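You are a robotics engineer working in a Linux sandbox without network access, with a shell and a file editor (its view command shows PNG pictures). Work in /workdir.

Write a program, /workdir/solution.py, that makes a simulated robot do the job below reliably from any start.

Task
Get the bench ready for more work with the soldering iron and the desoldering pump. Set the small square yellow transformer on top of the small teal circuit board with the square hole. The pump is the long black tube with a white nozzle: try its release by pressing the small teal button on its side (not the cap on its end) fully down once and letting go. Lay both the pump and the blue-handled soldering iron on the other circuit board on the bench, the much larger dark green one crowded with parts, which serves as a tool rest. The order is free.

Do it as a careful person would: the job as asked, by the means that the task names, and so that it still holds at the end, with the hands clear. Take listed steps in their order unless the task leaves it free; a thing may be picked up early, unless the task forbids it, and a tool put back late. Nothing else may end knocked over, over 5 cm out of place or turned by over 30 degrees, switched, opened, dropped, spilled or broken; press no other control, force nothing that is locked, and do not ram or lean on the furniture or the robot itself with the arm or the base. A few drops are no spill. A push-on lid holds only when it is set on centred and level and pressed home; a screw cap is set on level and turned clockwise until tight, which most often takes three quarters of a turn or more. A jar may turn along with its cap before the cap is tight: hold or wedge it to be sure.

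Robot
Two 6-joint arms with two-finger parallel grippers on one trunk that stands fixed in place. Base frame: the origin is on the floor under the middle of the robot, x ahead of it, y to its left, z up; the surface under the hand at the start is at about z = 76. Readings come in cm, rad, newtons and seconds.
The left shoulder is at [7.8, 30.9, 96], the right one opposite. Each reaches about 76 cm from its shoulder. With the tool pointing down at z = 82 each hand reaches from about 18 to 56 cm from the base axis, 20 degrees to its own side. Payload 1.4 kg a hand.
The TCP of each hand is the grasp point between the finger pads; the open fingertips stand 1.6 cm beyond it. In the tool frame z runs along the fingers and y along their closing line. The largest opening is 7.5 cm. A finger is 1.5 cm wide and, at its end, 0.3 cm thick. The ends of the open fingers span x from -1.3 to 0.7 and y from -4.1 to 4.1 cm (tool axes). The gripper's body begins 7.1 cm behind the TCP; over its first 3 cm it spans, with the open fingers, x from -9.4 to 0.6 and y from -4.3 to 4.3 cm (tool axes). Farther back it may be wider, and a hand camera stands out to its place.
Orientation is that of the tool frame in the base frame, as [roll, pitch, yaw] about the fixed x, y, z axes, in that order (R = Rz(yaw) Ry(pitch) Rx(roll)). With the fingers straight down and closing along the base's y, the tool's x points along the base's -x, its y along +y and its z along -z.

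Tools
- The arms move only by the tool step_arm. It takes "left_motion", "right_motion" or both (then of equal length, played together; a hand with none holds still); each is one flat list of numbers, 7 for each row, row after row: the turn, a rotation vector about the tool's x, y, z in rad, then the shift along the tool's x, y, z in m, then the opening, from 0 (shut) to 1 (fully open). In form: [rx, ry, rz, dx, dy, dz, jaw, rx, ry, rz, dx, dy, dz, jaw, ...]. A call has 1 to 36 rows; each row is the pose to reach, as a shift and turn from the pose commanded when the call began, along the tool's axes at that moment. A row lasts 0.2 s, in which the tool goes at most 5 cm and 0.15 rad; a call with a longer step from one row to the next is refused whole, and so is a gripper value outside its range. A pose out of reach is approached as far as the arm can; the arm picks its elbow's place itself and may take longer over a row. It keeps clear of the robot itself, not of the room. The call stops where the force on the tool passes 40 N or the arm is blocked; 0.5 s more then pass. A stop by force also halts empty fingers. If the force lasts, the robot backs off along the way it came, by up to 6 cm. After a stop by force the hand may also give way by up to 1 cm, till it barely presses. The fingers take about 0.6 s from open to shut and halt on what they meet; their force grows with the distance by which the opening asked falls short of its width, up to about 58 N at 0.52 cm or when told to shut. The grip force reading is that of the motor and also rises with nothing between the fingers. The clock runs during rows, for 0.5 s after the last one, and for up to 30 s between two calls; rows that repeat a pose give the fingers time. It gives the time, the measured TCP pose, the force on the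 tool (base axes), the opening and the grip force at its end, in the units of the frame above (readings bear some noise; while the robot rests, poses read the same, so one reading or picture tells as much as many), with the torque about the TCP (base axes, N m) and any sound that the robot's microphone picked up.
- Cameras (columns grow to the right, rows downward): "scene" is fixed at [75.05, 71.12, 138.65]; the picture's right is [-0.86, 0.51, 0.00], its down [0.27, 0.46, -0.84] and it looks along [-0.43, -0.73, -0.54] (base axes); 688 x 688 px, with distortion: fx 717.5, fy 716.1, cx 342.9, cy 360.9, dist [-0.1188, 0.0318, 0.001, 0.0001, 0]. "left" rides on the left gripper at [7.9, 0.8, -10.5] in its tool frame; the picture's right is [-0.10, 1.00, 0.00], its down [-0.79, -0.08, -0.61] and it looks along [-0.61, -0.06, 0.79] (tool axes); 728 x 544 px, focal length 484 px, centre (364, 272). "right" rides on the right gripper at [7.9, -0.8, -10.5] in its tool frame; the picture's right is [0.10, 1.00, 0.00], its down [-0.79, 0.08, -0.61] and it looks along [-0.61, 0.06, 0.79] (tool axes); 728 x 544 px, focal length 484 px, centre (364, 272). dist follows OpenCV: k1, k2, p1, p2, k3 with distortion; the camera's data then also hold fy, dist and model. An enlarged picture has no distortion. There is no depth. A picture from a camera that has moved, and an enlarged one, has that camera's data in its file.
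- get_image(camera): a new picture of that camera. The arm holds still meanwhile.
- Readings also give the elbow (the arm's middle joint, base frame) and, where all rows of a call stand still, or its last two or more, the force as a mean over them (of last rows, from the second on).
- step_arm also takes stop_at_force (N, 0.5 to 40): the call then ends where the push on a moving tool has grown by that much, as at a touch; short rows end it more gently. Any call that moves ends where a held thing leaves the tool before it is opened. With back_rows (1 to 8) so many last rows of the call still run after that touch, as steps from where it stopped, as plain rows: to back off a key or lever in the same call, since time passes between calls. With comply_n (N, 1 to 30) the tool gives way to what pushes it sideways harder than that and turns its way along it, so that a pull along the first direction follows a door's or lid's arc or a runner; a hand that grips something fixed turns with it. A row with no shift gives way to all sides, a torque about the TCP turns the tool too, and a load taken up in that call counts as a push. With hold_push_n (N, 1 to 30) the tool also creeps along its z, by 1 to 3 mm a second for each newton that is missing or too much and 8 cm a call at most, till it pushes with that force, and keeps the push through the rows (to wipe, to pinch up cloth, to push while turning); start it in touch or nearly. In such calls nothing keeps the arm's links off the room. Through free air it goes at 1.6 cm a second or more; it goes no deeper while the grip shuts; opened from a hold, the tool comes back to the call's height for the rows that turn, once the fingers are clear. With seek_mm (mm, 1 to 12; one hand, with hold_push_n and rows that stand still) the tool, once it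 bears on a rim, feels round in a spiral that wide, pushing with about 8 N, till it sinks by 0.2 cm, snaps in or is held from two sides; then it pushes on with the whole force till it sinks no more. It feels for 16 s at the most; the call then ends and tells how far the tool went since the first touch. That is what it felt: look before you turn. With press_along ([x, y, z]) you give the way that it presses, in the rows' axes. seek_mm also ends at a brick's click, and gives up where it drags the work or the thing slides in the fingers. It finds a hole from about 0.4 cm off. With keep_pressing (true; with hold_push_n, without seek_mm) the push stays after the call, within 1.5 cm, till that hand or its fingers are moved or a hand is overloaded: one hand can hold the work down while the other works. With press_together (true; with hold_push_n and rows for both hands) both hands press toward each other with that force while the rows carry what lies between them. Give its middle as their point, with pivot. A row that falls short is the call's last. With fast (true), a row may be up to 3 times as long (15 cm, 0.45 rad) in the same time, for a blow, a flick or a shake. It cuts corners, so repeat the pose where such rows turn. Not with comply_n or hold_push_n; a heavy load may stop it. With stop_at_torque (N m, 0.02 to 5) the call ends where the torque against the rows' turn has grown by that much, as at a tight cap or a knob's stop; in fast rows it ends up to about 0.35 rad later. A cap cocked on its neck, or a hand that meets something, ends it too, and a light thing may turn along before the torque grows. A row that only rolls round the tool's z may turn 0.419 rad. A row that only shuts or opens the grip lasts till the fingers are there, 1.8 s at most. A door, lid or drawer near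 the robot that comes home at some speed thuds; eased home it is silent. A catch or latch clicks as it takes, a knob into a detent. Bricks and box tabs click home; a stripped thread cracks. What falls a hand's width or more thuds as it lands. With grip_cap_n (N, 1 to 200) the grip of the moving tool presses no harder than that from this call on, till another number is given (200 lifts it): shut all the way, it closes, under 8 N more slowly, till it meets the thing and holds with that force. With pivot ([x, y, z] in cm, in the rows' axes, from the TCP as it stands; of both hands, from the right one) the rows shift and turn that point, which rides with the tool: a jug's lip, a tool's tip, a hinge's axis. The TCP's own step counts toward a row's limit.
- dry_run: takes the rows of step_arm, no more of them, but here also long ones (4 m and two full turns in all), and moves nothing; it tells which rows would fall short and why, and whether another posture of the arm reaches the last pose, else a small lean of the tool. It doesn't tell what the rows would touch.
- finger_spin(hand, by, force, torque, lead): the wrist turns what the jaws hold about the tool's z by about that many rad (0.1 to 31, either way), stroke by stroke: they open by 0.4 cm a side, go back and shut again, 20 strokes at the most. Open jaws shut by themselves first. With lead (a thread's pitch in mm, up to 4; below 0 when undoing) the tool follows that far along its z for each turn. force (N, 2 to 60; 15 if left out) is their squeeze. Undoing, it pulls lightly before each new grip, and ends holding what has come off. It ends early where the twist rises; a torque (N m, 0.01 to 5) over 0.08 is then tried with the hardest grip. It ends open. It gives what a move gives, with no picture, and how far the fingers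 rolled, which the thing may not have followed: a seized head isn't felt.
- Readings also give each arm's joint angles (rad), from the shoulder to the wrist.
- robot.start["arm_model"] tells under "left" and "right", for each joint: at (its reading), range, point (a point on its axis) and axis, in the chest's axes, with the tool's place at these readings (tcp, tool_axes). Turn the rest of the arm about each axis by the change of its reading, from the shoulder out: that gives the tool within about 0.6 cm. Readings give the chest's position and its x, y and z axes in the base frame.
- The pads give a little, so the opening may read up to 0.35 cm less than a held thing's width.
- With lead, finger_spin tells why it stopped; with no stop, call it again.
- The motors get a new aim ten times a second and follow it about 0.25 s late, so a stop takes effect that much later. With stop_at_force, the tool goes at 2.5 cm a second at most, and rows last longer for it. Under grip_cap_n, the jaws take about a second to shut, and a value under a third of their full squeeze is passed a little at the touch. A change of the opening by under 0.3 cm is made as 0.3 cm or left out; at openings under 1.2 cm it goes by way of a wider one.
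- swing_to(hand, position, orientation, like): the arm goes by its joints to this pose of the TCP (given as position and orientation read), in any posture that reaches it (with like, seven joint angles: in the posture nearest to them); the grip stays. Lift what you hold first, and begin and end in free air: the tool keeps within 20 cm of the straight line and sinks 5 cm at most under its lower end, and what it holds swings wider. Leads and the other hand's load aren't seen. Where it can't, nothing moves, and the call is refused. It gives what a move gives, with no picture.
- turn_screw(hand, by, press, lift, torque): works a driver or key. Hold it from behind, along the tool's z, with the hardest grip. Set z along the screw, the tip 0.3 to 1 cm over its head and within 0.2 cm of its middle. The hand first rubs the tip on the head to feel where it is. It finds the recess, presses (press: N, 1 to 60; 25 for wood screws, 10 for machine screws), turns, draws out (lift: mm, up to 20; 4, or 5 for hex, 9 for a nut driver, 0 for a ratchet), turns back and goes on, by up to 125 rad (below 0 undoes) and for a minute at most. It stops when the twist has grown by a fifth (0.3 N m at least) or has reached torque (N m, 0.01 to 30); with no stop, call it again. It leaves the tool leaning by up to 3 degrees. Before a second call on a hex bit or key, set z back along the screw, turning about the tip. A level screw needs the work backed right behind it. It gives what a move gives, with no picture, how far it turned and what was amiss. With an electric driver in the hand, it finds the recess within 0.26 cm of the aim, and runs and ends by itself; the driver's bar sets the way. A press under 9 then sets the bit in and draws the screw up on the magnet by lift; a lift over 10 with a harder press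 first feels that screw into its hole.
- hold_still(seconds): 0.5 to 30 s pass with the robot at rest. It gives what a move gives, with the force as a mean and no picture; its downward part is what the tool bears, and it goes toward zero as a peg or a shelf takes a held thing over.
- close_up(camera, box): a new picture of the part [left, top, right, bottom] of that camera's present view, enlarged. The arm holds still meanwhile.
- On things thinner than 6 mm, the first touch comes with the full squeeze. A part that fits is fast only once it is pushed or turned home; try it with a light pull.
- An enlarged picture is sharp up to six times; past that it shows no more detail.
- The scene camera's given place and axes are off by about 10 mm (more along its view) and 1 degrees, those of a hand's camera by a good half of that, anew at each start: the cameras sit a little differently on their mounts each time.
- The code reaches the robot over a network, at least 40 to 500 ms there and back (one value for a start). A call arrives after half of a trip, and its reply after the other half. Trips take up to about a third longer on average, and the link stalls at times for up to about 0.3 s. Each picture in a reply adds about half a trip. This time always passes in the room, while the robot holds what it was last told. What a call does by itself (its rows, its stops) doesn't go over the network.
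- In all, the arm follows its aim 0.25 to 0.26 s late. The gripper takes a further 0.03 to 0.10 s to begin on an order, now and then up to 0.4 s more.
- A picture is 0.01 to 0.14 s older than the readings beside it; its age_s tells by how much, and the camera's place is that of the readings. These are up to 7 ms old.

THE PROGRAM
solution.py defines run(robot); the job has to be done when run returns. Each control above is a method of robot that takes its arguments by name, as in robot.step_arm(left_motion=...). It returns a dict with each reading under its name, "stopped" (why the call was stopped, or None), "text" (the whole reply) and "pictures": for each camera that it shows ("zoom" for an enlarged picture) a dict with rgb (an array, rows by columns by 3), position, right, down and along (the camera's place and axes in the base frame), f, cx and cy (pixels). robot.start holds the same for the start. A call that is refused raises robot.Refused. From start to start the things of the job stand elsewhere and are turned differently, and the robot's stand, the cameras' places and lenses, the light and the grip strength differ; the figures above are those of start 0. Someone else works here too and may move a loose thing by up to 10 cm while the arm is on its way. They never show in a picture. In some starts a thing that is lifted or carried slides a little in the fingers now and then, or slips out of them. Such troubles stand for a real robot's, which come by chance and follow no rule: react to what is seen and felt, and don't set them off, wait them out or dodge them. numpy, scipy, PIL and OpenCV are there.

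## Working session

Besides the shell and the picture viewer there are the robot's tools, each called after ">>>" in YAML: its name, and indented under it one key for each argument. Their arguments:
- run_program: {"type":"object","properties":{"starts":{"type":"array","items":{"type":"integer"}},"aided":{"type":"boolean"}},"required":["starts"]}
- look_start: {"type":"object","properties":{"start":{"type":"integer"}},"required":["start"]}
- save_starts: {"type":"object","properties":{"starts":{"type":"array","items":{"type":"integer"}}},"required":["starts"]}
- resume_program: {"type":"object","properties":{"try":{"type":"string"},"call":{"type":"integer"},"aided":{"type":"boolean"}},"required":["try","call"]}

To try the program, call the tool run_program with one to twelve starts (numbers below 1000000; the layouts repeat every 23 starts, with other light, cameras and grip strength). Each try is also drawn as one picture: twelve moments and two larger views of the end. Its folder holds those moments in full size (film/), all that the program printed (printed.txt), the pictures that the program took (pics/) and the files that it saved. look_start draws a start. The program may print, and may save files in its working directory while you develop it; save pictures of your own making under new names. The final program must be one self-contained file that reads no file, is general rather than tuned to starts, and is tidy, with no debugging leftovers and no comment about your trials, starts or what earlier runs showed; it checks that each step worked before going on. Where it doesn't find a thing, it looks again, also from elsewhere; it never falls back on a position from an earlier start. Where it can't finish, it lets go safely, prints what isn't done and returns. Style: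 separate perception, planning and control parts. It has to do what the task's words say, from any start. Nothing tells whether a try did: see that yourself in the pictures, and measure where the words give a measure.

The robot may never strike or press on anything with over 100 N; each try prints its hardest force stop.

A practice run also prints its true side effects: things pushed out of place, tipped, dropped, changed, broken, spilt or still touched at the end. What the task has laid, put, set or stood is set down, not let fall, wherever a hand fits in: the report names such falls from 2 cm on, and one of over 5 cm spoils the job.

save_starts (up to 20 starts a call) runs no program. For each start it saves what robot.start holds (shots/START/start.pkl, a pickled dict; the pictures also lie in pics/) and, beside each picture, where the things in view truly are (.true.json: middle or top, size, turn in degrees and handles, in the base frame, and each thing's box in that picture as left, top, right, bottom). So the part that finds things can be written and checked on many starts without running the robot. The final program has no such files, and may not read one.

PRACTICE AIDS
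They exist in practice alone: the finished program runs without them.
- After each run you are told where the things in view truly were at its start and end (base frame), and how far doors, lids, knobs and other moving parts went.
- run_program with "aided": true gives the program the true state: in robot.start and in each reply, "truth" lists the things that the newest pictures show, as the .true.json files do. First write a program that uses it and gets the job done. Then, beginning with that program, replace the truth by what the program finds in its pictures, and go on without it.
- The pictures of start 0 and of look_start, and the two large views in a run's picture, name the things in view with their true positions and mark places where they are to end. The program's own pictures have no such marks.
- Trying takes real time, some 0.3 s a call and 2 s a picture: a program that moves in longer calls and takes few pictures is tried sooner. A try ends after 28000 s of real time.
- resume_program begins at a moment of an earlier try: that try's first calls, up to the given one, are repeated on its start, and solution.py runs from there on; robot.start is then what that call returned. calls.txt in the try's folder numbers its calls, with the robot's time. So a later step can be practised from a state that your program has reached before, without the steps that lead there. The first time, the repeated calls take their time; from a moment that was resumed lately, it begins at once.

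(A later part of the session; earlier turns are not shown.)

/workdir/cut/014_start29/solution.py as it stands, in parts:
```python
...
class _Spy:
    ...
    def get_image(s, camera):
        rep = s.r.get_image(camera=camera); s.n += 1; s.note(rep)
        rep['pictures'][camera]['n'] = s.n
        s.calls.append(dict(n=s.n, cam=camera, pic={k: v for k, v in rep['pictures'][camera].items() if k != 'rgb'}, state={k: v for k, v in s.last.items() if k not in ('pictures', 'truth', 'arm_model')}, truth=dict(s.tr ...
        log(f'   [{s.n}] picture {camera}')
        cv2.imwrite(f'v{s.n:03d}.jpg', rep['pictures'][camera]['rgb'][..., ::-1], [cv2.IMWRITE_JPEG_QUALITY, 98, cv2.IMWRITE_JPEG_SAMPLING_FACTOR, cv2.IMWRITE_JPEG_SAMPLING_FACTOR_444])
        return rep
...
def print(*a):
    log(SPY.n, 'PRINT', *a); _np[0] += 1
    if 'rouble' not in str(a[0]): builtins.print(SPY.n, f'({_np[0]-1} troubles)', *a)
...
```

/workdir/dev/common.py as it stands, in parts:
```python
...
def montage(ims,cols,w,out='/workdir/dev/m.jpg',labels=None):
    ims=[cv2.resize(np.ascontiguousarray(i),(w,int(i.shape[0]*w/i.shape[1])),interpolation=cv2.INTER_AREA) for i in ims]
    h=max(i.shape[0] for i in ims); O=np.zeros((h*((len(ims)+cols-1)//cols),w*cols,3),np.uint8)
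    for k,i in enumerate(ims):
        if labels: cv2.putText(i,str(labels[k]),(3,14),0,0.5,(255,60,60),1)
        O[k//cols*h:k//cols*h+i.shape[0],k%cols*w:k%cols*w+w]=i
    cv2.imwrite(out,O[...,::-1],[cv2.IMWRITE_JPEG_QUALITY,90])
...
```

>>> run_program:
  starts: [140,141,142,143,144,145,154,165]

```text
start 140: the program ran to its end; ended at 560 s after 329 calls; force stops 0; side effects: none; picture: runs/031_start140/film.png
truly, at the start (base frame, cm): small transformer middle [37.6, 10.4, 76.6], turned 169.0 degrees; power circuit board middle [27.1, 12.5, 76.9], turned -94.0 degrees; pump release button middle [45.6, 21.1, 78.1], slid to -0.0 (shut 0.0, open 0.2); desoldering pump middle [45.8, 18.2, 77.1], turned -98.0 degrees; wide green scrap board middle [44.5, -15.6, 76.8], turned -94.0 degrees; soldering iron middle [57.3, 0.5, 77.1], turned -173.0 degrees; pump plunger middle [46.8, 25.8, 77.1], slid to -0.0 (shut 0.0, open 4.0); large screwdriver middle [71.0, 33.5, 77.1], turned -15.0 degrees; soldering iron cord middle [69.2, 15.5, 76.7]; iron temperature wheel middle [63.3, 1.0, 77.6], turned to 25.0 degrees (shut -125.0, open 125.0); nipper handle middle [71.6, 34.0, 77.8], turned to 29.8 degrees (shut 0.0, open 30.0); wire nippers middle [70.8, 38.7, 76.7], turned 5.0 degrees; small screwdriver middle [73.3, 29.2, 76.7], turned -18.0 degrees
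truly, at the end (base frame, cm): small transformer middle [27.6, 10.6, 78.2], turned 175.0 degrees; power circuit board middle [27.1, 12.5, 76.9], turned -94.0 degrees; pump release button middle [40.6, -12.9, 77.8], slid to -0.0 (shut 0.0, open 0.2); desoldering pump middle [41.2, -15.9, 78.0], turned -98.0 degrees; wide green scrap board middle [44.5, -15.6, 76.8], turned -94.0 degrees; soldering iron middle [46.9, -15.4, 78.3], turned -95.0 degrees; pump plunger middle [42.2, -8.3, 78.7], slid to -0.0 (shut 0.0, open 4.0); iron temperature wheel middle [47.5, -9.4, 78.5], turned to 25.0 degrees (shut -125.0, open 125.0); white solvent dish middle [59.0, -29.0, 77.7], turned -90.0 degrees; large screwdriver middle [71.0, 33.5, 77.1], turned -15.0 degrees
truly, parts that move: pump release button slides from 0 (shut) to 2 (open) mm: -0 at the start, -0 to 2 on the way, -0 at the end; pump plunger slides from 0 (shut) to 40 (open) mm: -0 at the start, -0 to -0 on the way, -0 at the end; iron temperature wheel turns from -125 (shut) to 125 (open) degrees: 25 at the start, 25 to 25 on the way, 25 at the end; nipper handle turns from 0 (shut) to 30 (open) degrees: 29.8 at the start, 29.8 to 29.8 on the way, 29.8 at the end; bench outlet switch turns from -12 (shut) to 12 (open) degrees: -12 at the start, -12 to -12 on the way, -12 at the end
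The job is done.

start 141: the program ran to its end; ended at 582 s after 361 calls; force stops 0; side effects: none; picture: runs/031_start141/film.png
truly, at the start (base frame, cm): small transformer middle [35.7, 24.5, 76.6], turned 8.0 degrees; power circuit board middle [33.3, -3.3, 76.9], turned 88.0 degrees; pump release button middle [40.0, 14.6, 78.1], slid to -0.0 (shut 0.0, open 0.2); desoldering pump middle [37.3, 13.3, 77.1], turned -166.0 degrees; wide green scrap board middle [43.8, -26.9, 76.8], turned 32.0 degrees; soldering iron middle [60.6, -7.9, 77.1], turned -2.0 degrees; iron temperature wheel middle [54.5, -7.5, 77.6], turned to 25.0 degrees (shut -125.0, open 125.0); pump plunger middle [44.8, 15.2, 77.1], slid to -0.0 (shut 0.0, open 4.0); soldering iron cord middle [63.0, 4.0, 76.8]; white solvent dish middle [64.0, -34.0, 77.7], turned -90.0 degrees
truly, at the end (base frame, cm): small transformer middle [33.2, -1.5, 78.2], turned -91.0 degrees; power circuit board middle [33.3, -3.3, 76.9], turned 88.0 degrees; pump release button middle [43.4, -22.6, 78.7], slid to -0.0 (shut 0.0, open 0.2); desoldering pump middle [41.6, -25.1, 78.2], turned -147.0 degrees; wide green scrap board middle [43.8, -26.8, 76.8], turned 32.0 degrees; soldering iron middle [46.5, -29.3, 77.8], turned 23.0 degrees; iron temperature wheel middle [40.8, -31.3, 78.8], turned to 25.0 degrees (shut -125.0, open 125.0); pump plunger middle [48.1, -20.9, 78.5], slid to -0.0 (shut 0.0, open 4.0); soldering iron cord middle [57.0, -15.4, 77.2]; white solvent dish middle [64.0, -34.0, 77.7], turned -90.0 degrees
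truly, parts that move: pump release button slides from 0 (shut) to 2 (open) mm: -0 at the start, -0 to 2 on the way, -0 at the end; iron temperature wheel turns from -125 (shut) to 125 (open) degrees: 25 at the start, 25 to 25 on the way, 25 at the end; pump plunger slides from 0 (shut) to 40 (open) mm: -0 at the start, -0 to -0 on the way, -0 at the end; nipper handle turns from 0 (shut) to 30 (open) degrees: 29.8 at the start, 29.8 to 29.8 on the way, 29.8 at the end; bench outlet switch turns from -12 (shut) to 12 (open) degrees: -12 at the start, -12 to -12 on the way, -12 at the end
Trouble: the right arm stopped: stopped in row 4 (right hand): the held thing left the tool; the commanded pose is now the measured one
Trouble: the right arm stopped: stopped in row 7 (right hand): the held thing left the tool; the commanded pose is now the measured one
The job is done.

start 142: the program ran to its end; ended at 597 s after 313 calls; force stops 0; side effects: none; picture: runs/031_start142/film.png
truly, at the start (base frame, cm): small transformer middle [44.9, 11.6, 76.6], turned 78.0 degrees; power circuit board middle [36.8, -2.7, 76.9], turned -163.0 degrees; pump release button middle [52.7, 15.1, 78.1], slid to -0.0 (shut 0.0, open 0.2); desoldering pump middle [53.3, 12.2, 77.1], turned -90.0 degrees; wide green scrap board middle [43.1, -25.2, 76.8], turned 46.0 degrees; soldering iron middle [65.5, -7.7, 77.1], turned 173.0 degrees; pump plunger middle [53.3, 19.9, 77.1], slid to -0.0 (shut 0.0, open 4.0); large screwdriver middle [81.0, 28.5, 77.1], turned -15.0 degrees; iron temperature wheel middle [71.5, -8.6, 77.6], turned to 25.0 degrees (shut -125.0, open 125.0)
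truly, at the end (base frame, cm): small transformer middle [35.0, -4.0, 78.2], turned -162.0 degrees; power circuit board middle [36.8, -2.7, 76.9], turned -163.0 degrees; pump release button middle [40.9, -19.4, 78.2], slid to -0.0 (shut 0.0, open 0.2); desoldering pump middle [38.5, -21.4, 78.0], turned -118.0 degrees; wide green scrap board middle [43.3, -25.0, 76.8], turned 46.0 degrees; soldering iron middle [45.1, -27.4, 78.1], turned -135.0 degrees; pump plunger middle [42.2, -14.6, 78.0], slid to -0.0 (shut 0.0, open 4.0); iron temperature wheel middle [49.4, -23.2, 78.2], turned to 25.0 degrees (shut -125.0, open 125.0)
truly, parts that move: pump release button slides from 0 (shut) to 2 (open) mm: -0 at the start, -0 to 2 on the way, -0 at the end; pump plunger slides from 0 (shut) to 40 (open) mm: -0 at the start, -0 to -0 on the way, -0 at the end; iron temperature wheel turns from -125 (shut) to 125 (open) degrees: 25 at the start, 25 to 25 on the way, 25 at the end; nipper handle turns from 0 (shut) to 30 (open) degrees: 29.8 at the start, 29.8 to 29.8 on the way, 29.8 at the end; bench outlet switch turns from -12 (shut) to 12 (open) degrees: -12 at the start, -12 to -12 on the way, -12 at the end
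Trouble: the desoldering pump is no longer where it was seen
The job is done.

start 143: the program ran to its end; ended at 608 s after 372 calls; force stops 0; side effects: none; picture: runs/031_start143/film.png
truly, at the start (base frame, cm): small transformer middle [36.4, 15.4, 76.6], turned -148.0 degrees; power circuit board middle [31.0, 4.3, 76.9], turned -102.0 degrees; pump release button middle [46.3, 21.3, 77.9], slid to -0.0 (shut 0.0, open 0.2); desoldering pump middle [47.1, 18.4, 77.1], turned -91.0 degrees; wide green scrap board middle [40.0, -26.2, 76.8], turned 89.0 degrees; soldering iron middle [52.0, -7.4, 77.1], turned 3.0 degrees; pump plunger middle [47.1, 26.1, 77.1], slid to -0.0 (shut 0.0, open 4.0); iron temperature wheel middle [46.0, -7.9, 77.7], turned to 25.0 degrees (shut -125.0, open 125.0); soldering iron cord middle [60.7, 7.6, 76.9]
truly, at the end (base frame, cm): small transformer middle [31.2, 1.9, 78.2], turned 79.0 degrees; power circuit board middle [31.0, 4.3, 76.9], turned -102.0 degrees; pump release button middle [38.4, -24.7, 76.7], slid to -0.0 (shut 0.0, open 0.2); desoldering pump middle [37.7, -27.6, 77.5], turned -87.0 degrees; wide green scrap board middle [39.9, -26.2, 76.8], turned 89.0 degrees; soldering iron middle [42.5, -26.2, 78.4], turned -89.0 degrees; pump plunger middle [37.3, -19.9, 77.5], slid to -0.0 (shut 0.0, open 4.0); iron temperature wheel middle [42.2, -20.1, 78.6], turned to 25.0 degrees (shut -125.0, open 125.0); white solvent dish middle [64.0, -34.0, 77.7], turned -90.0 degrees
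truly, parts that move: pump release button slides from 0 (shut) to 2 (open) mm: -0 at the start, -0 to -0 on the way, -0 at the end; pump plunger slides from 0 (shut) to 40 (open) mm: -0 at the start, -0 to -0 on the way, -0 at the end; iron temperature wheel turns from -125 (shut) to 125 (open) degrees: 25 at the start, 25 to 25 on the way, 25 at the end; nipper handle turns from 0 (shut) to 30 (open) degrees: 29.8 at the start, 29.8 to 29.8 on the way, 29.8 at the end; bench outlet switch turns from -12 (shut) to 12 (open) degrees: -12 at the start, -12 to -12 on the way, -12 at the end
Trouble: the left arm stopped: stopped in row 5 (left hand): the held thing left the tool; the commanded pose is now the measured one
The job is done.

start 144: the program ran to its end; ended at 681 s after 377 calls; force stops 0; side effects: none; picture: runs/031_start144/film.png
truly, at the start (base frame, cm): small transformer middle [43.8, 15.6, 76.6], turned 144.0 degrees; power circuit board middle [37.6, 3.1, 76.9], turned -76.0 degrees; pump release button middle [51.5, 15.8, 78.1], slid to -0.0 (shut 0.0, open 0.2); desoldering pump middle [53.1, 13.4, 77.1], turned -69.0 degrees; wide green scrap board middle [42.6, -25.6, 76.8], turned -9.0 degrees; soldering iron middle [55.4, -6.8, 77.1], turned -178.0 degrees; pump plunger middle [50.2, 20.5, 77.1], slid to -0.0 (shut 0.0, open 4.0); iron temperature wheel middle [61.4, -6.8, 77.6], turned to 25.0 degrees (shut -125.0, open 125.0)
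truly, at the end (base frame, cm): small transformer middle [38.9, 1.5, 78.2], turned -165.0 degrees; power circuit board middle [37.6, 3.1, 76.9], turned -76.0 degrees; pump release button middle [45.2, -22.4, 78.2], slid to -0.0 (shut 0.0, open 0.2); desoldering pump middle [42.2, -23.3, 78.1], turned 174.0 degrees; wide green scrap board middle [42.6, -25.6, 76.8], turned -9.0 degrees; soldering iron middle [42.1, -28.1, 78.4], turned 172.0 degrees; iron temperature wheel middle [48.1, -29.2, 78.6], turned to 25.0 degrees (shut -125.0, open 125.0); pump plunger middle [49.9, -24.1, 78.8], slid to -0.0 (shut 0.0, open 4.0)
truly, parts that move: pump release button slides from 0 (shut) to 2 (open) mm: -0 at the start, -0 to 2 on the way, -0 at the end; pump plunger slides from 0 (shut) to 40 (open) mm: -0 at the start, -0 to -0 on the way, -0 at the end; iron temperature wheel turns from -125 (shut) to 125 (open) degrees: 25 at the start, 25 to 25 on the way, 25 at the end; nipper handle turns from 0 (shut) to 30 (open) degrees: 29.8 at the start, 29.8 to 29.8 on the way, 29.8 at the end; bench outlet switch turns from -12 (shut) to 12 (open) degrees: -12 at the start, -12 to -12 on the way, -12 at the end
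The job is done.

start 145: the program ran to its end; ended at 513 s after 303 calls; force stops 0; side effects: none; picture: runs/031_start145/film.png
truly, at the start (base frame, cm): small transformer middle [43.2, 30.2, 76.6], turned -20.0 degrees; power circuit board middle [35.8, 7.6, 76.9], turned -102.0 degrees; pump release button middle [46.7, 20.3, 78.1], slid to -0.0 (shut 0.0, open 0.2); desoldering pump middle [44.0, 19.0, 77.1], turned -166.0 degrees; wide green scrap board middle [44.4, -25.6, 76.8], turned -170.0 degrees; soldering iron middle [57.4, 1.7, 77.1], turned 0.0 degrees; iron temperature wheel middle [51.3, 1.5, 77.8], turned to 25.0 degrees (shut -125.0, open 125.0); pump plunger middle [51.5, 20.9, 77.1], slid to -0.0 (shut 0.0, open 4.0); soldering iron cord middle [66.1, 14.9, 76.9]; white solvent dish middle [69.0, -29.0, 77.7], turned -90.0 degrees
truly, at the end (base frame, cm): small transformer middle [35.7, 5.0, 78.2], turned -101.0 degrees; power circuit board middle [35.6, 7.1, 76.9], turned -102.0 degrees; pump release button middle [47.8, -22.9, 77.6], slid to -0.0 (shut 0.0, open 0.2); desoldering pump middle [44.7, -22.4, 78.1], turned -172.0 degrees; wide green scrap board middle [44.5, -25.6, 76.8], turned -169.0 degrees; soldering iron middle [45.9, -27.8, 77.9], turned 8.0 degrees; iron temperature wheel middle [40.0, -28.6, 79.1], turned to 25.0 degrees (shut -125.0, open 125.0); pump plunger middle [52.3, -21.4, 78.8], slid to -0.0 (shut 0.0, open 4.0); soldering iron cord middle [59.0, -7.9, 77.2]
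truly, parts that move: pump release button slides from 0 (shut) to 2 (open) mm: -0 at the start, -0 to 2 on the way, -0 at the end; iron temperature wheel turns from -125 (shut) to 125 (open) degrees: 25 at the start, 25 to 25 on the way, 25 at the end; pump plunger slides from 0 (shut) to 40 (open) mm: -0 at the start, -0 to -0 on the way, -0 at the end; nipper handle turns from 0 (shut) to 30 (open) degrees: 29.8 at the start, 29.8 to 29.8 on the way, 29.8 at the end; bench outlet switch turns from -12 (shut) to 12 (open) degrees: -12 at the start, -12 to -12 on the way, -12 at the end
The job is done.

start 154: the program ran to its end; ended at 557 s after 335 calls; force stops 0; side effects: none; picture: runs/031_start154/film.png
truly, at the start (base frame, cm): small transformer middle [36.1, 11.2, 76.6], turned 127.0 degrees; power circuit board middle [32.8, -3.3, 76.9], turned 163.0 degrees; pump release button middle [47.2, 15.1, 77.9], slid to -0.0 (shut 0.0, open 0.2); desoldering pump middle [48.0, 12.2, 77.1], turned -90.0 degrees; wide green scrap board middle [41.7, -22.8, 76.8], turned -172.0 degrees; soldering iron middle [52.4, -3.3, 77.2], turned 0.0 degrees; pump plunger middle [48.0, 19.9, 77.1], slid to -0.0 (shut 0.0, open 4.0); iron temperature wheel middle [46.4, -3.5, 77.9], turned to 25.0 degrees (shut -125.0, open 125.0); soldering iron cord middle [61.9, 11.1, 76.7]; white solvent dish middle [64.0, -34.0, 77.7], turned -90.0 degrees; large screwdriver middle [76.0, 28.5, 77.1], turned -15.0 degrees; steel parts dish middle [72.0, -23.0, 77.0], turned -90.0 degrees
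truly, at the end (base frame, cm): small transformer middle [30.2, -3.3, 78.2], turned 72.0 degrees; power circuit board middle [32.5, -3.3, 76.9], turned 163.0 degrees; pump release button middle [39.4, -28.1, 77.7], slid to -0.0 (shut 0.0, open 0.2); desoldering pump middle [41.4, -25.7, 77.9], turned 30.0 degrees; wide green scrap board middle [41.8, -22.9, 76.8], turned -172.0 degrees; soldering iron middle [39.7, -19.7, 77.8], turned 21.0 degrees; pump plunger middle [34.7, -29.5, 77.9], slid to -0.0 (shut 0.0, open 4.0); iron temperature wheel middle [34.1, -21.9, 78.6], turned to 25.0 degrees (shut -125.0, open 125.0); white solvent dish middle [64.0, -34.0, 77.7], turned -90.0 degrees
truly, parts that move: pump release button slides from 0 (shut) to 2 (open) mm: -0 at the start, -0 to 2 on the way, -0 at the end; pump plunger slides from 0 (shut) to 40 (open) mm: -0 at the start, -0 to -0 on the way, -0 at the end; iron temperature wheel turns from -125 (shut) to 125 (open) degrees: 25 at the start, 25 to 25 on the way, 25 at the end; nipper handle turns from 0 (shut) to 30 (open) degrees: 29.8 at the start, 29.8 to 29.8 on the way, 29.8 at the end; bench outlet switch turns from -12 (shut) to 12 (open) degrees: -12 at the start, -12 to -12 on the way, -12 at the end
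The job is done.

start 165: the program ran to its end; ended at 619 s after 341 calls; force stops 0; side effects: none; picture: runs/031_start165/film.png
truly, at the start (base frame, cm): small transformer middle [44.9, 11.6, 76.6], turned 78.0 degrees; power circuit board middle [36.8, -2.7, 76.9], turned -163.0 degrees; pump release button middle [52.7, 15.1, 78.1], slid to -0.0 (shut 0.0, open 0.2); desoldering pump middle [53.3, 12.2, 77.1], turned -90.0 degrees; wide green scrap board middle [43.1, -25.2, 76.8], turned 46.0 degrees; soldering iron middle [65.5, -7.7, 77.1], turned 173.0 degrees; pump plunger middle [53.3, 19.9, 77.1], slid to -0.0 (shut 0.0, open 4.0)
truly, at the end (base frame, cm): small transformer middle [35.0, -4.2, 78.2], turned -162.0 degrees; power circuit board middle [36.8, -2.7, 76.9], turned -163.0 degrees; desoldering pump middle [42.1, -23.8, 78.1], turned -136.0 degrees; wide green scrap board middle [43.1, -25.2, 76.8], turned 46.0 degrees; soldering iron middle [45.3, -27.4, 78.1], turned -135.0 degrees; iron temperature wheel middle [49.7, -23.1, 78.2], turned to 25.0 degrees (shut -125.0, open 125.0); pump plunger middle [47.6, -18.4, 79.0], slid to -0.0 (shut 0.0, open 4.0)
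truly, parts that move: pump release button slides from 0 (shut) to 2 (open) mm: -0 at the start, -0 to 2 on the way, -0 at the end; pump plunger slides from 0 (shut) to 40 (open) mm: -0 at the start, -0 to -0 on the way, -0 at the end; iron temperature wheel turns from -125 (shut) to 125 (open) degrees: 25 at the start, 25 to 25 on the way, 25 at the end; nipper handle turns from 0 (shut) to 30 (open) degrees: 29.8 at the start, 29.8 to 29.8 on the way, 29.8 at the end; bench outlet switch turns from -12 (shut) to 12 (open) degrees: -12 at the start, -12 to -12 on the way, -12 at the end
Trouble: the left arm stopped: stopped in row 7 (left hand): the held thing left the tool; the commanded pose is now the measured one
The job is done.
```

```bash
cd /workdir/runs/031_start143 && ls pics | grep png | tr '\n' ' '; head -5 calls.txt | cut -c1-300; grep -n -i "grip_cap\|stopped\|left the" calls.txt | cut -c1-260
```

```text
000_left.png 000_right.png 000_scene.png 006_left.png 008_left.png 010_left.png 013_left.png 015_left.png 018_left.png 020_left.png 023_left.png 025_left.png 028_right.png 030_right.png 032_right.png 035_right.png 037_right.png 040_right.png 042_right.png 045_right.png 047_right.png 050_left.png 052_left.png 055_left.png 059_right.png 061_right.png 064_right.png 066_right.png 069_right.png 071_right.png 075_right.png 080_right.png 095_right.png 110_right.png 112_right.png 114_right.png 117_right.png 119_right.png 121_right.png 124_right.png 126_right.png 128_right.png 132_left.png 134_left.png 136_left.png 140_left.png 144_left.png 173_right.png 175_right.png 178_right.png 182_left.png 184_left.png 187_left.png 190_left.png 194_left.png 213_right.png 215_right.png 217_right.png 222_left.png 224_left.png 226_left.png 231_right.png 234_right.png 256_right.png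 270_right.png 272_right.png 275_right.png 277_right.png 279_right.png 281_right.png 284_left.png 287_left.png 289_left.png 291_left.png 293_left.png 295_left.png 298_left.png 301_left.png 317_left.png 320_left.png 322_left.png 324_left.png 326_left.png 328_left.png 331_left.png 334_left.png 349_left.png 363_left.png 365_left.png 367_left.png 369_left.png 371_left.png 373_left.png 377_right.png 379_right.png 381_right.png 383_right.png 385_right.png 387_right.png 389_right.png 391_right.png 393_right.png 396_right.png 398_right.png 400_right.png 403_left.png 405_left.png 407_left.png 409_left.png 411_left.png 414_left.png 1 0.8 s swing_to
2 1.6 s swing_to
3 4.5 s step_arm
4 5.9 s step_arm
5 6.0 s get_image
```

```bash
cd /workdir && sed -n 135,245p src/30_find.py
```

```text
    return nudged(guess, least_squares(weighed, np.zeros(6), max_nfev=30).x * spread)


def outline_misses(sight, blobs, points):
    """How far (cm) the points' outline lies from that of the blobs, in each of 16 directions."""
    outline, cut = np.vstack([b.outline for b in blobs]), np.concatenate([b.cut for b in blobs])
    slant = yaw_of(np.linalg.svd(outline - outline.mean(axis=0), full_matrices=False)[2][0])
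    angles = slant + np.arange(16) * np.pi / 8
    directions = np.array([np.cos(angles), np.sin(angles)])
    extents = outline @ directions
    misses = (sight.view.project(points) @ directions).max(axis=0) - extents.max(axis=0) - 0.5
    hidden = (cut[:, None] & (extents > extents.max(axis=0) - 2)).any(axis=0)
    return np.where(hidden, np.minimum(misses, 0), misses) * sight.pixel_size(points.mean(axis=0))


def best_of(candidates, least):
    score, pose = max(candidates, key=lambda candidate: candidate[0], default=(-np.inf, None))
    return pose if score >= least else None


def distinct(poses, distance, angle):
    kept = []
    for pose in poses:
        if all(norm(pose[:3, 3] - other[:3, 3]) > distance or norm(pose[:3, 0] - other[:3, 0]) > angle
               for other in kept):
            kept.append(pose)
    return kept


def pump_marks(sights, pose, gate):
    """The blobs that show the cap, the button and the nozzle of a pump near this pose."""
    marks = []
    for sight, (index, (spot, colour, least, most)) in itertools.product(sights, enumerate(PUMP_MARKS)):
        point = transform(pose, spot * [1, 1, 0 if gate > BUTTON[2] else 1])
        size, pixel = sight.pixel_size(point), sight.view.project(point)
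        blobs = [b for b in sight.blobs(colour) if least < b.area * size ** 2 < most and b.cut.mean() < 0.1]
        blob = min(blobs, key=lambda b: norm(b.middle - pixel), default=None)
        if blob and norm(blob.middle - pixel) * size < gate:
            marks.append((index, sight, blob.middle, size))
    return marks


def guess_pump(sights, z):
    """Poses that lay the tube through two of its marks, or from its nozzle along something black."""
    guesses = []
    for sight, roll in itertools.product(sights, (0, -ON_ITS_SIDE, ON_ITS_SIDE)):
        rolled = pose_of(rotation=turn([roll, 0, 0]))
        spots = transform(rolled, [CAP, BUTTON, NOZZLE])
        seen = [[place for _, place in sight.sized(sight.blobs(colour), z + spot[2], least, most)]
                for spot, (_, colour, least, most) in zip(spots, PUMP_MARKS)]
        poses = []
        for i, j in itertools.combinations(range(3), 2):
            span = spots[j] - spots[i]
            poses += [level_pose(a, yaw_of(b - a) - yaw_of(span)) @ pose_of(-spots[i]) @ rolled
                      for a, b in itertools.product(seen[i], seen[j])
                      if abs(norm(b - a) - norm(span)) < 0.8 + 0.07 * norm(span)]
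        for nozzle in seen[2] if roll == 0 else []:
            fan = pose_of(nozzle) @ FAN @ pose_of(-NOZZLE, turn([np.pi, 0, 0]))
            poses.append(fan[share([sight], "dark", transform_all(fan, TUBE)).argmax()])
        guesses += [(share([sight], "dark", transform(levelled(pose), TUBE)), pose) for pose in poses]
    guesses = [pose for black, pose in guesses if black > 0.5]
    guesses.sort(key=lambda pose: share(sights, "ground", transform(levelled(pose), TUBE), 1.0) - 0.02 * pose[2, 2])
    return distinct(guesses, 0.7, 0.07)[:12]


def tube_misses(sight, pose):
    """How far (cm) the tube would stand out over the bench or a board, at some places along it."""
    axis = transform(pose, np.linspace([-1.5, 0, 0], [6.5, 0, 0], 5))
    pixels = sight.view.project(axis)
    room = sample(sight.ground_distance, pixels, 99) * [sight.pixel_size(point) for point in axis]
    return np.maximum(0, 1.0 - room)


def button_exposure(sights, pose):
    """In about how many of the views the button of a pump in this pose would show."""
    button = transform(pose, [BUTTON])
    return sum(np.clip(0.7 + 2 * unit(sight.view.eye - button[0]) @ pose[:3, 2], 0, 1)
               for sight in sights if sight.view.shows(button)[0])


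def fit_pump(sights, guess, spread):
    """How well (about 0 to 1) a pump near the guess explains the views, and its pose."""
    def misses(pose):
        return np.concatenate([(sight.view.project(transform(pose, PUMP_MARKS[index][0])) - pixel) * size / 0.06
                               for index, sight, pixel, size in marks] + [tube_misses(s, pose) / 0.15 for s in sights])

    wanted = min(0.6 * len(sights), 1.8)
    sights = [sight for sight in sights if sight.view.shows(transform(guess, TUBE)).any()]
    if not sights:
        return 0.0, guess
    pose = guess
    for gate in (1.9, 0.5):
        marks = pump_marks(sights, pose, gate)
        pose = refine(guess, spread, misses)
    marks = pump_marks(sights, pose, 0.4)
    kinds = {mark[0] for mark in marks}
    if 1 not in kinds and button_exposure(sights, pose) > 1.0:
        rolled = [with_roll(pose, way * ON_ITS_SIDE) for way in (-1, 1)]
        pose = min(pose, *rolled, key=partial(button_exposure, sights))
    in_view = sum(sight.view.shows(transform(pose, [CAP, BUTTON, NOZZLE])).sum() for sight in sights)
    marked = 0.1 * len(kinds) + 0.3 * len(marks) / max(in_view, 3)
    tube = with_roll(pose, 0)
    black, ground = (share(sights, colour, transform(tube, TUBE)) for colour in ("dark", "ground"))
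    guard = min(share(sights, "ground", transform(pose, strip(-8, -3.5, 0.1) - depth * UP)) for depth in (0, 0.7))
    around = min(share(sights, "ground", transform(tube, side), 0.2) for side in np.split(strip(-8, 7, 1.9), 2))
    views = sum(sight.view.shows(transform(pose, TUBE)).mean() for sight in sights)
    doubt = 3 * ground + 0.7 * guard + max(0, 0.2 - around) + 0.4 * max(0, wanted - views)
    oddness = max(0, abs(pose[2, 0]) - 0.07) + 0.1 * (pose[2, 2] < -0.8)
    return marked + 0.6 * black - doubt - oddness - 0.2, pose
```

```bash
cd /workdir/dev && cat > t.py <<'EOF'
from common import *
r='/workdir/runs/031_start143/pics/'
ns=['134_left','140_left','144_left','182_left','184_left','187_left','190_left','194_left','224_left']
montage([cv2.imread(r+n+'.png')[...,::-1] for n in ns],3,620,labels=ns)
EOF
./py t.py; sed -n 186,212p ../runs/031_start143/calls.txt | tr '\n' ';'
```

```text
186 307.9 s step_arm;187 308.0 s get_image;188 311.6 s step_arm;189 314.9 s step_arm;190 316.1 s step_arm;191 316.3 s get_image;192 319.0 s step_arm;193 319.1 s get_image;194 321.8 s step_arm;195 321.9 s get_image;196 326.2 s step_arm;197 330.9 s step_arm;198 332.5 s step_arm;199 332.6 s get_image;200 334.6 s step_arm;201 337.4 s step_arm;202 337.6 s get_image;203 338.9 s step_arm;204 339.9 s step_arm;205 340.9 s step_arm;206 342.0 s step_arm;207 343.0 s step_arm;208 344.0 s step_arm;209 344.8 s step_arm;210 346.9 s step_arm;211 348.9 s step_arm;212 350.4 s step_arm;
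```

View /workdir/dev/m.jpg

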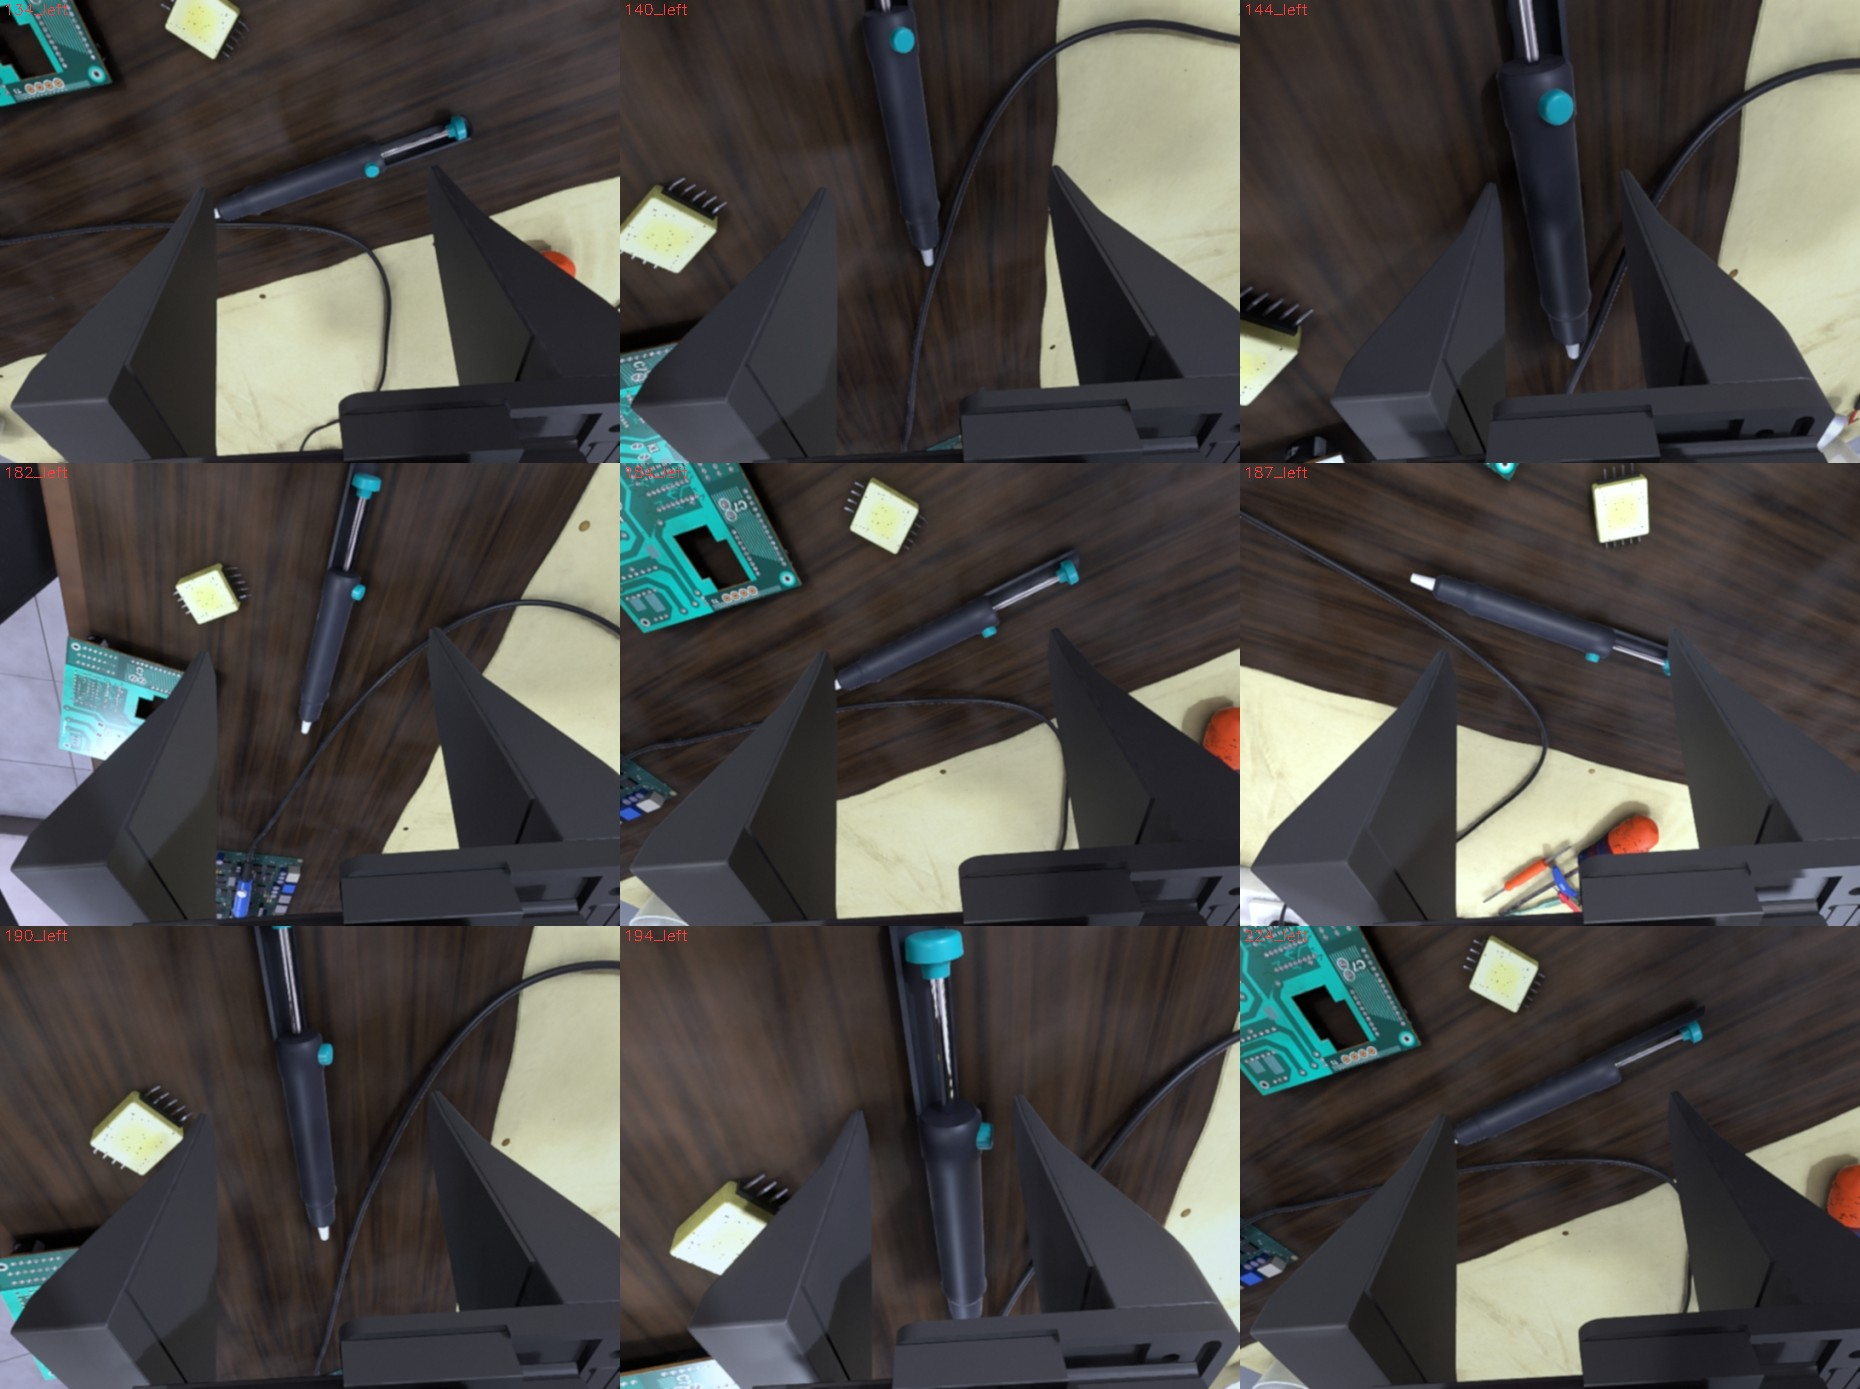

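```bash
cd /workdir && cat > dev/peek.py <<'EOF'
import numpy as np, cv2
def run(robot):
    s = robot.start
    r = robot.get_image(camera="left")
    T = {t['name']: t for t in (s.get('truth') or []) + r['truth']}
    print({k: s[k] for k in ('time', 'left_position', 'left_orientation', 'left_width', 'left_gripper_force', 'left_ft_force') if k in s})
    for k in ('desoldering pump', 'pump release button'):
        print({a: b for a, b in T.get(k, {}).items() if a not in ('box', 'size', 'name')})
    cv2.imwrite('peek.png', r['pictures']['left']['rgb'][..., ::-1])
    z = robot.close_up(camera="left", box=[260, 130, 520, 324])
    cv2.imwrite('peekz.png', z['pictures']['zoom']['rgb'][..., ::-1])
EOF
cp dev/peek.py solution.py; grep -h SQUEEZE runs/*/log.txt | awk '{print $3}' | sort | uniq -c | tr '\n' ';'; grep -h SQUEEZE runs/028*/log.txt | cut -c1-250
```

```text
      1 1.94;      1 1.95;      1 2.16;      1 2.17;      2 2.18;      2 2.2;      1 2.21;      1 2.22;      1 2.23;      3 2.24;      1 2.25;      4 2.26;      7 2.27;      8 2.28;      7 2.29;     14 2.3;      1 2.31;      1 2.32;      3 2.33;      2 2.34;180 SQUEEZE 2.32 47.0 {'centre': [51.9, 7.9, 77.5], 'handles': [[51.6, 7.9, 77.6]], 'moves': 'slides', 'axis': [0.9, 0.02, -0.44], 'now': 0.2, 'shut_open': [0.0, 0.2]}
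174 SQUEEZE 2.17 46.1 {'centre': [52.0, 8.4, 77.9], 'handles': [[51.8, 8.4, 78.1]], 'moves': 'slides', 'axis': [0.65, 0.02, -0.76], 'now': 0.2, 'shut_open': [0.0, 0.2]}
170 SQUEEZE 2.2 46.0 {'centre': [52.5, 8.2, 77.7], 'handles': [[52.3, 8.2, 77.9]], 'moves': 'slides', 'axis': [0.79, 0.01, -0.61], 'now': 0.2, 'shut_open': [0.0, 0.2]}
173 SQUEEZE 2.16 46.2 {'centre': [52.6, 8.3, 77.9], 'handles': [[52.4, 8.3, 78.1]], 'moves': 'slides', 'axis': [0.67, 0.01, -0.74], 'now': 0.2, 'shut_open': [0.0, 0.2]}
218 SQUEEZE 2.3 46.4 {'centre': [47.5, 19.4, 77.5], 'handles': [[47.6, 19.7, 77.7]], 'moves': 'slides', 'axis': [-0.43, -0.79, -0.44], 'now': 0.2, 'shut_open': [0.0, 0.2]}
185 SQUEEZE 2.27 47.3 {'centre': [56.1, 8.5, 76.7], 'handles': [[56.4, 8.5, 76.5]], 'moves': 'slides', 'axis': [-0.9, 0.01, 0.44], 'now': 0.2, 'shut_open': [0.0, 0.2]}
```

>>> resume_program:
  try: "031_start143"
  call: 209
  aided: true

```text
start 143: the program ran to its end; ended at 345 s after 2 calls; force stops 0; side effects: none; picture: runs/032_start143/film.png
truly, at the start (base frame, cm): small transformer middle [36.4, 15.4, 76.6], turned -148.0 degrees; power circuit board middle [31.0, 4.3, 76.9], turned -102.0 degrees; pump release button middle [46.3, 21.3, 77.9], slid to -0.0 (shut 0.0, open 0.2); desoldering pump middle [47.1, 18.4, 77.1], turned -91.0 degrees; wide green scrap board middle [40.0, -26.2, 76.8], turned 89.0 degrees; soldering iron middle [52.0, -7.4, 77.1], turned 3.0 degrees; pump plunger middle [47.1, 26.1, 77.1], slid to -0.0 (shut 0.0, open 4.0); iron temperature wheel middle [46.0, -7.9, 77.7], turned to 25.0 degrees (shut -125.0, open 125.0); soldering iron cord middle [60.7, 7.6, 76.9]
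truly, at the end (base frame, cm): small transformer middle [36.4, 15.4, 76.6], turned -148.0 degrees; power circuit board middle [31.0, 4.3, 76.9], turned -102.0 degrees; pump release button middle [45.4, 17.9, 76.5], slid to -0.0 (shut 0.0, open 0.2); desoldering pump middle [44.3, 15.1, 77.1], turned -92.0 degrees; wide green scrap board middle [40.0, -26.2, 76.8], turned 89.0 degrees; soldering iron middle [42.5, -26.2, 78.4], turned -89.0 degrees; pump plunger middle [44.5, 22.8, 77.1], slid to -0.0 (shut 0.0, open 4.0); soldering iron cord middle [62.7, 6.7, 76.8]; large screwdriver middle [76.0, 28.5, 77.1], turned -15.0 degrees; iron temperature wheel middle [42.2, -20.2, 78.6], turned to 25.0 degrees (shut -125.0, open 125.0); small screwdriver middle [78.3, 24.2, 76.7], turned -18.0 degrees; nipper handle middle [76.5, 29.0, 77.8], turned to 29.8 degrees (shut 0.0, open 30.0); wire nippers middle [75.8, 33.7, 76.7], turned 5.0 degrees; red test probe middle [82.0, 31.8, 77.0], turned -138.0 degrees; old toothbrush middle [84.3, 30.4, 76.7], turned -37.0 degrees; black meter lead middle [72.3, 48.1, 76.3]
truly, parts that move: pump release button slides from 0 (shut) to 2 (open) mm: -0 at the start, -0 to -0 on the way, -0 at the end; pump plunger slides from 0 (shut) to 40 (open) mm: -0 at the start, -0 to -0 on the way, -0 at the end; iron temperature wheel turns from -125 (shut) to 125 (open) degrees: 25 at the start, 25 to 25 on the way, 25 at the end; nipper handle turns from 0 (shut) to 30 (open) degrees: 29.8 at the start, 29.8 to 29.8 on the way, 29.8 at the end
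{'time': 344.8, 'left_position': [26.54, 34.56, 96.36], 'left_orientation': [-3.138, 0.0, 3.053], 'left_width': 7.5, 'left_gripper_force': 0.1, 'left_ft_force': [2.9, -0.2, 1.0]}
{'centre': [44.3, 15.1, 77.1], 'yaw': -92.0, 'tilt': 164, 'foot_top_z': [75.7, 78.5]}
{'centre': [45.4, 17.9, 76.5], 'handles': [[45.7, 17.9, 76.4]], 'moves': 'slides', 'axis': [-0.87, 0.03, 0.49], 'now': -0.0, 'shut_open': [0.0, 0.2]}
```

>>> resume_program:
  try: "031_start143"
  call: 210
  aided: true

```text
start 143: the program ran to its end; ended at 347 s after 2 calls; force stops 0; side effects: pump is still touched; picture: runs/033_start143/film.png
truly, at the start (base frame, cm): small transformer middle [36.4, 15.4, 76.6], turned -148.0 degrees; power circuit board middle [31.0, 4.3, 76.9], turned -102.0 degrees; pump release button middle [46.3, 21.3, 77.9], slid to -0.0 (shut 0.0, open 0.2); desoldering pump middle [47.1, 18.4, 77.1], turned -91.0 degrees; wide green scrap board middle [40.0, -26.2, 76.8], turned 89.0 degrees; soldering iron middle [52.0, -7.4, 77.1], turned 3.0 degrees; pump plunger middle [47.1, 26.1, 77.1], slid to -0.0 (shut 0.0, open 4.0); iron temperature wheel middle [46.0, -7.9, 77.7], turned to 25.0 degrees (shut -125.0, open 125.0); soldering iron cord middle [60.7, 7.6, 76.9]
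truly, at the end (base frame, cm): small transformer middle [36.4, 15.4, 76.6], turned -148.0 degrees; power circuit board middle [31.0, 4.3, 76.9], turned -102.0 degrees; pump release button middle [45.4, 17.9, 76.5], slid to -0.0 (shut 0.0, open 0.2); desoldering pump middle [44.3, 15.1, 77.1], turned -92.0 degrees; wide green scrap board middle [40.0, -26.2, 76.8], turned 89.0 degrees; soldering iron middle [42.5, -26.2, 78.4], turned -89.0 degrees; pump plunger middle [44.5, 22.8, 77.1], slid to -0.0 (shut 0.0, open 4.0); soldering iron cord middle [62.7, 6.7, 76.8]; large screwdriver middle [76.0, 28.5, 77.1], turned -15.0 degrees; iron temperature wheel middle [42.2, -20.2, 78.6], turned to 25.0 degrees (shut -125.0, open 125.0); small screwdriver middle [78.3, 24.2, 76.7], turned -18.0 degrees; nipper handle middle [76.5, 29.0, 77.8], turned to 29.8 degrees (shut 0.0, open 30.0); wire nippers middle [75.8, 33.7, 76.7], turned 5.0 degrees; red test probe middle [82.0, 31.8, 77.0], turned -138.0 degrees; old toothbrush middle [84.3, 30.4, 76.7], turned -37.0 degrees; black meter lead middle [72.3, 48.1, 76.3]
truly, parts that move: pump release button slides from 0 (shut) to 2 (open) mm: -0 at the start, -0 to -0 on the way, -0 at the end; pump plunger slides from 0 (shut) to 40 (open) mm: -0 at the start, -0 to -0 on the way, -0 at the end; iron temperature wheel turns from -125 (shut) to 125 (open) degrees: 25 at the start, 25 to 25 on the way, 25 at the end; nipper handle turns from 0 (shut) to 30 (open) degrees: 29.8 at the start, 29.8 to 29.8 on the way, 29.8 at the end
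{'time': 346.9, 'left_position': [26.54, 34.56, 96.36], 'left_orientation': [-3.138, 0.0, 3.053], 'left_width': 7.5, 'left_gripper_force': 0.0, 'left_ft_force': [2.9, -0.2, 1.0]}
{'centre': [44.3, 15.1, 77.1], 'yaw': -92.0, 'tilt': 163, 'foot_top_z': [75.7, 78.4]}
{'centre': [45.4, 17.9, 76.5], 'handles': [[45.7, 17.9, 76.4]], 'moves': 'slides', 'axis': [-0.87, 0.03, 0.48], 'now': -0.0, 'shut_open': [0.0, 0.2]}
```

```bash
cd /workdir/runs/031_start143 && paste <(grep get_image calls.txt | cut -d' ' -f1) <(ls pics | grep png | grep -v '^000') | sed -n '45,58p' | tr '\n' ';'; sed -n 172,188p calls.txt | tr '\n' ';'
```

```text
147	173_right.png;149	175_right.png;151	178_right.png;155	182_left.png;157	184_left.png;159	187_left.png;162	190_left.png;166	194_left.png;183	213_right.png;185	215_right.png;187	217_right.png;191	222_left.png;193	224_left.png;195	226_left.png;172 285.1 s step_arm;173 286.2 s step_arm;174 287.2 s step_arm;175 288.0 s step_arm;176 290.0 s step_arm;177 291.3 s step_arm;178 292.7 s step_arm;179 293.9 s step_arm;180 295.6 s step_arm;181 299.8 s step_arm;182 302.2 s step_arm;183 302.4 s get_image;184 305.1 s step_arm;185 305.2 s get_image;186 307.9 s step_arm;187 308.0 s get_image;188 311.6 s step_arm;
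```

>>> resume_program:
  try: "031_start143"
  call: 175
  aided: true

```text
start 143: the program ran to its end; ended at 288 s after 2 calls; force stops 0; side effects: none; picture: runs/034_start143/film.png
truly, at the start (base frame, cm): small transformer middle [36.4, 15.4, 76.6], turned -148.0 degrees; power circuit board middle [31.0, 4.3, 76.9], turned -102.0 degrees; pump release button middle [46.3, 21.3, 77.9], slid to -0.0 (shut 0.0, open 0.2); desoldering pump middle [47.1, 18.4, 77.1], turned -91.0 degrees; wide green scrap board middle [40.0, -26.2, 76.8], turned 89.0 degrees; soldering iron middle [52.0, -7.4, 77.1], turned 3.0 degrees; pump plunger middle [47.1, 26.1, 77.1], slid to -0.0 (shut 0.0, open 4.0); iron temperature wheel middle [46.0, -7.9, 77.7], turned to 25.0 degrees (shut -125.0, open 125.0); soldering iron cord middle [60.7, 7.6, 76.9]
truly, at the end (base frame, cm): small transformer middle [36.4, 15.4, 76.6], turned -148.0 degrees; power circuit board middle [31.0, 4.3, 76.9], turned -102.0 degrees; pump release button middle [46.2, 17.9, 76.5], slid to -0.0 (shut 0.0, open 0.2); desoldering pump middle [45.3, 14.9, 77.1], turned -87.0 degrees; wide green scrap board middle [40.0, -26.2, 76.8], turned 89.0 degrees; soldering iron middle [42.5, -26.2, 78.4], turned -89.0 degrees; pump plunger middle [44.8, 22.6, 77.1], slid to -0.0 (shut 0.0, open 4.0); board capacitor middle [31.7, 8.2, 76.8], turned -102.0 degrees; soldering iron cord middle [62.7, 6.7, 76.8]; iron temperature wheel middle [42.2, -20.2, 78.6], turned to 25.0 degrees (shut -125.0, open 125.0); large screwdriver middle [76.0, 28.5, 77.1], turned -15.0 degrees; small screwdriver middle [78.3, 24.2, 76.7], turned -18.0 degrees; white solvent dish middle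 [64.0, -34.0, 77.7], turned -90.0 degrees; old toothbrush middle [84.3, 30.4, 76.7], turned -37.0 degrees
truly, parts that move: pump release button slides from 0 (shut) to 2 (open) mm: -0 at the start, -0 to -0 on the way, -0 at the end; pump plunger slides from 0 (shut) to 40 (open) mm: -0 at the start, -0 to -0 on the way, -0 at the end; iron temperature wheel turns from -125 (shut) to 125 (open) degrees: 25 at the start, 25 to 25 on the way, 25 at the end; nipper handle turns from 0 (shut) to 30 (open) degrees: 29.8 at the start, 29.8 to 29.8 on the way, 29.8 at the end
{'time': 288.0, 'left_position': [44.49, 17.53, 78.25], 'left_orientation': [2.869, -0.021, 1.466], 'left_width': 3.72, 'left_gripper_force': 0.1, 'left_ft_force': [0.0, -0.8, 0.3]}
{'centre': [45.3, 14.9, 77.1], 'yaw': -87.0, 'tilt': 164, 'foot_top_z': [75.7, 78.4]}
{'centre': [46.2, 17.9, 76.5], 'handles': [[46.4, 17.9, 76.3]], 'moves': 'slides', 'axis': [-0.87, -0.05, 0.49], 'now': -0.0, 'shut_open': [0.0, 0.2]}
```

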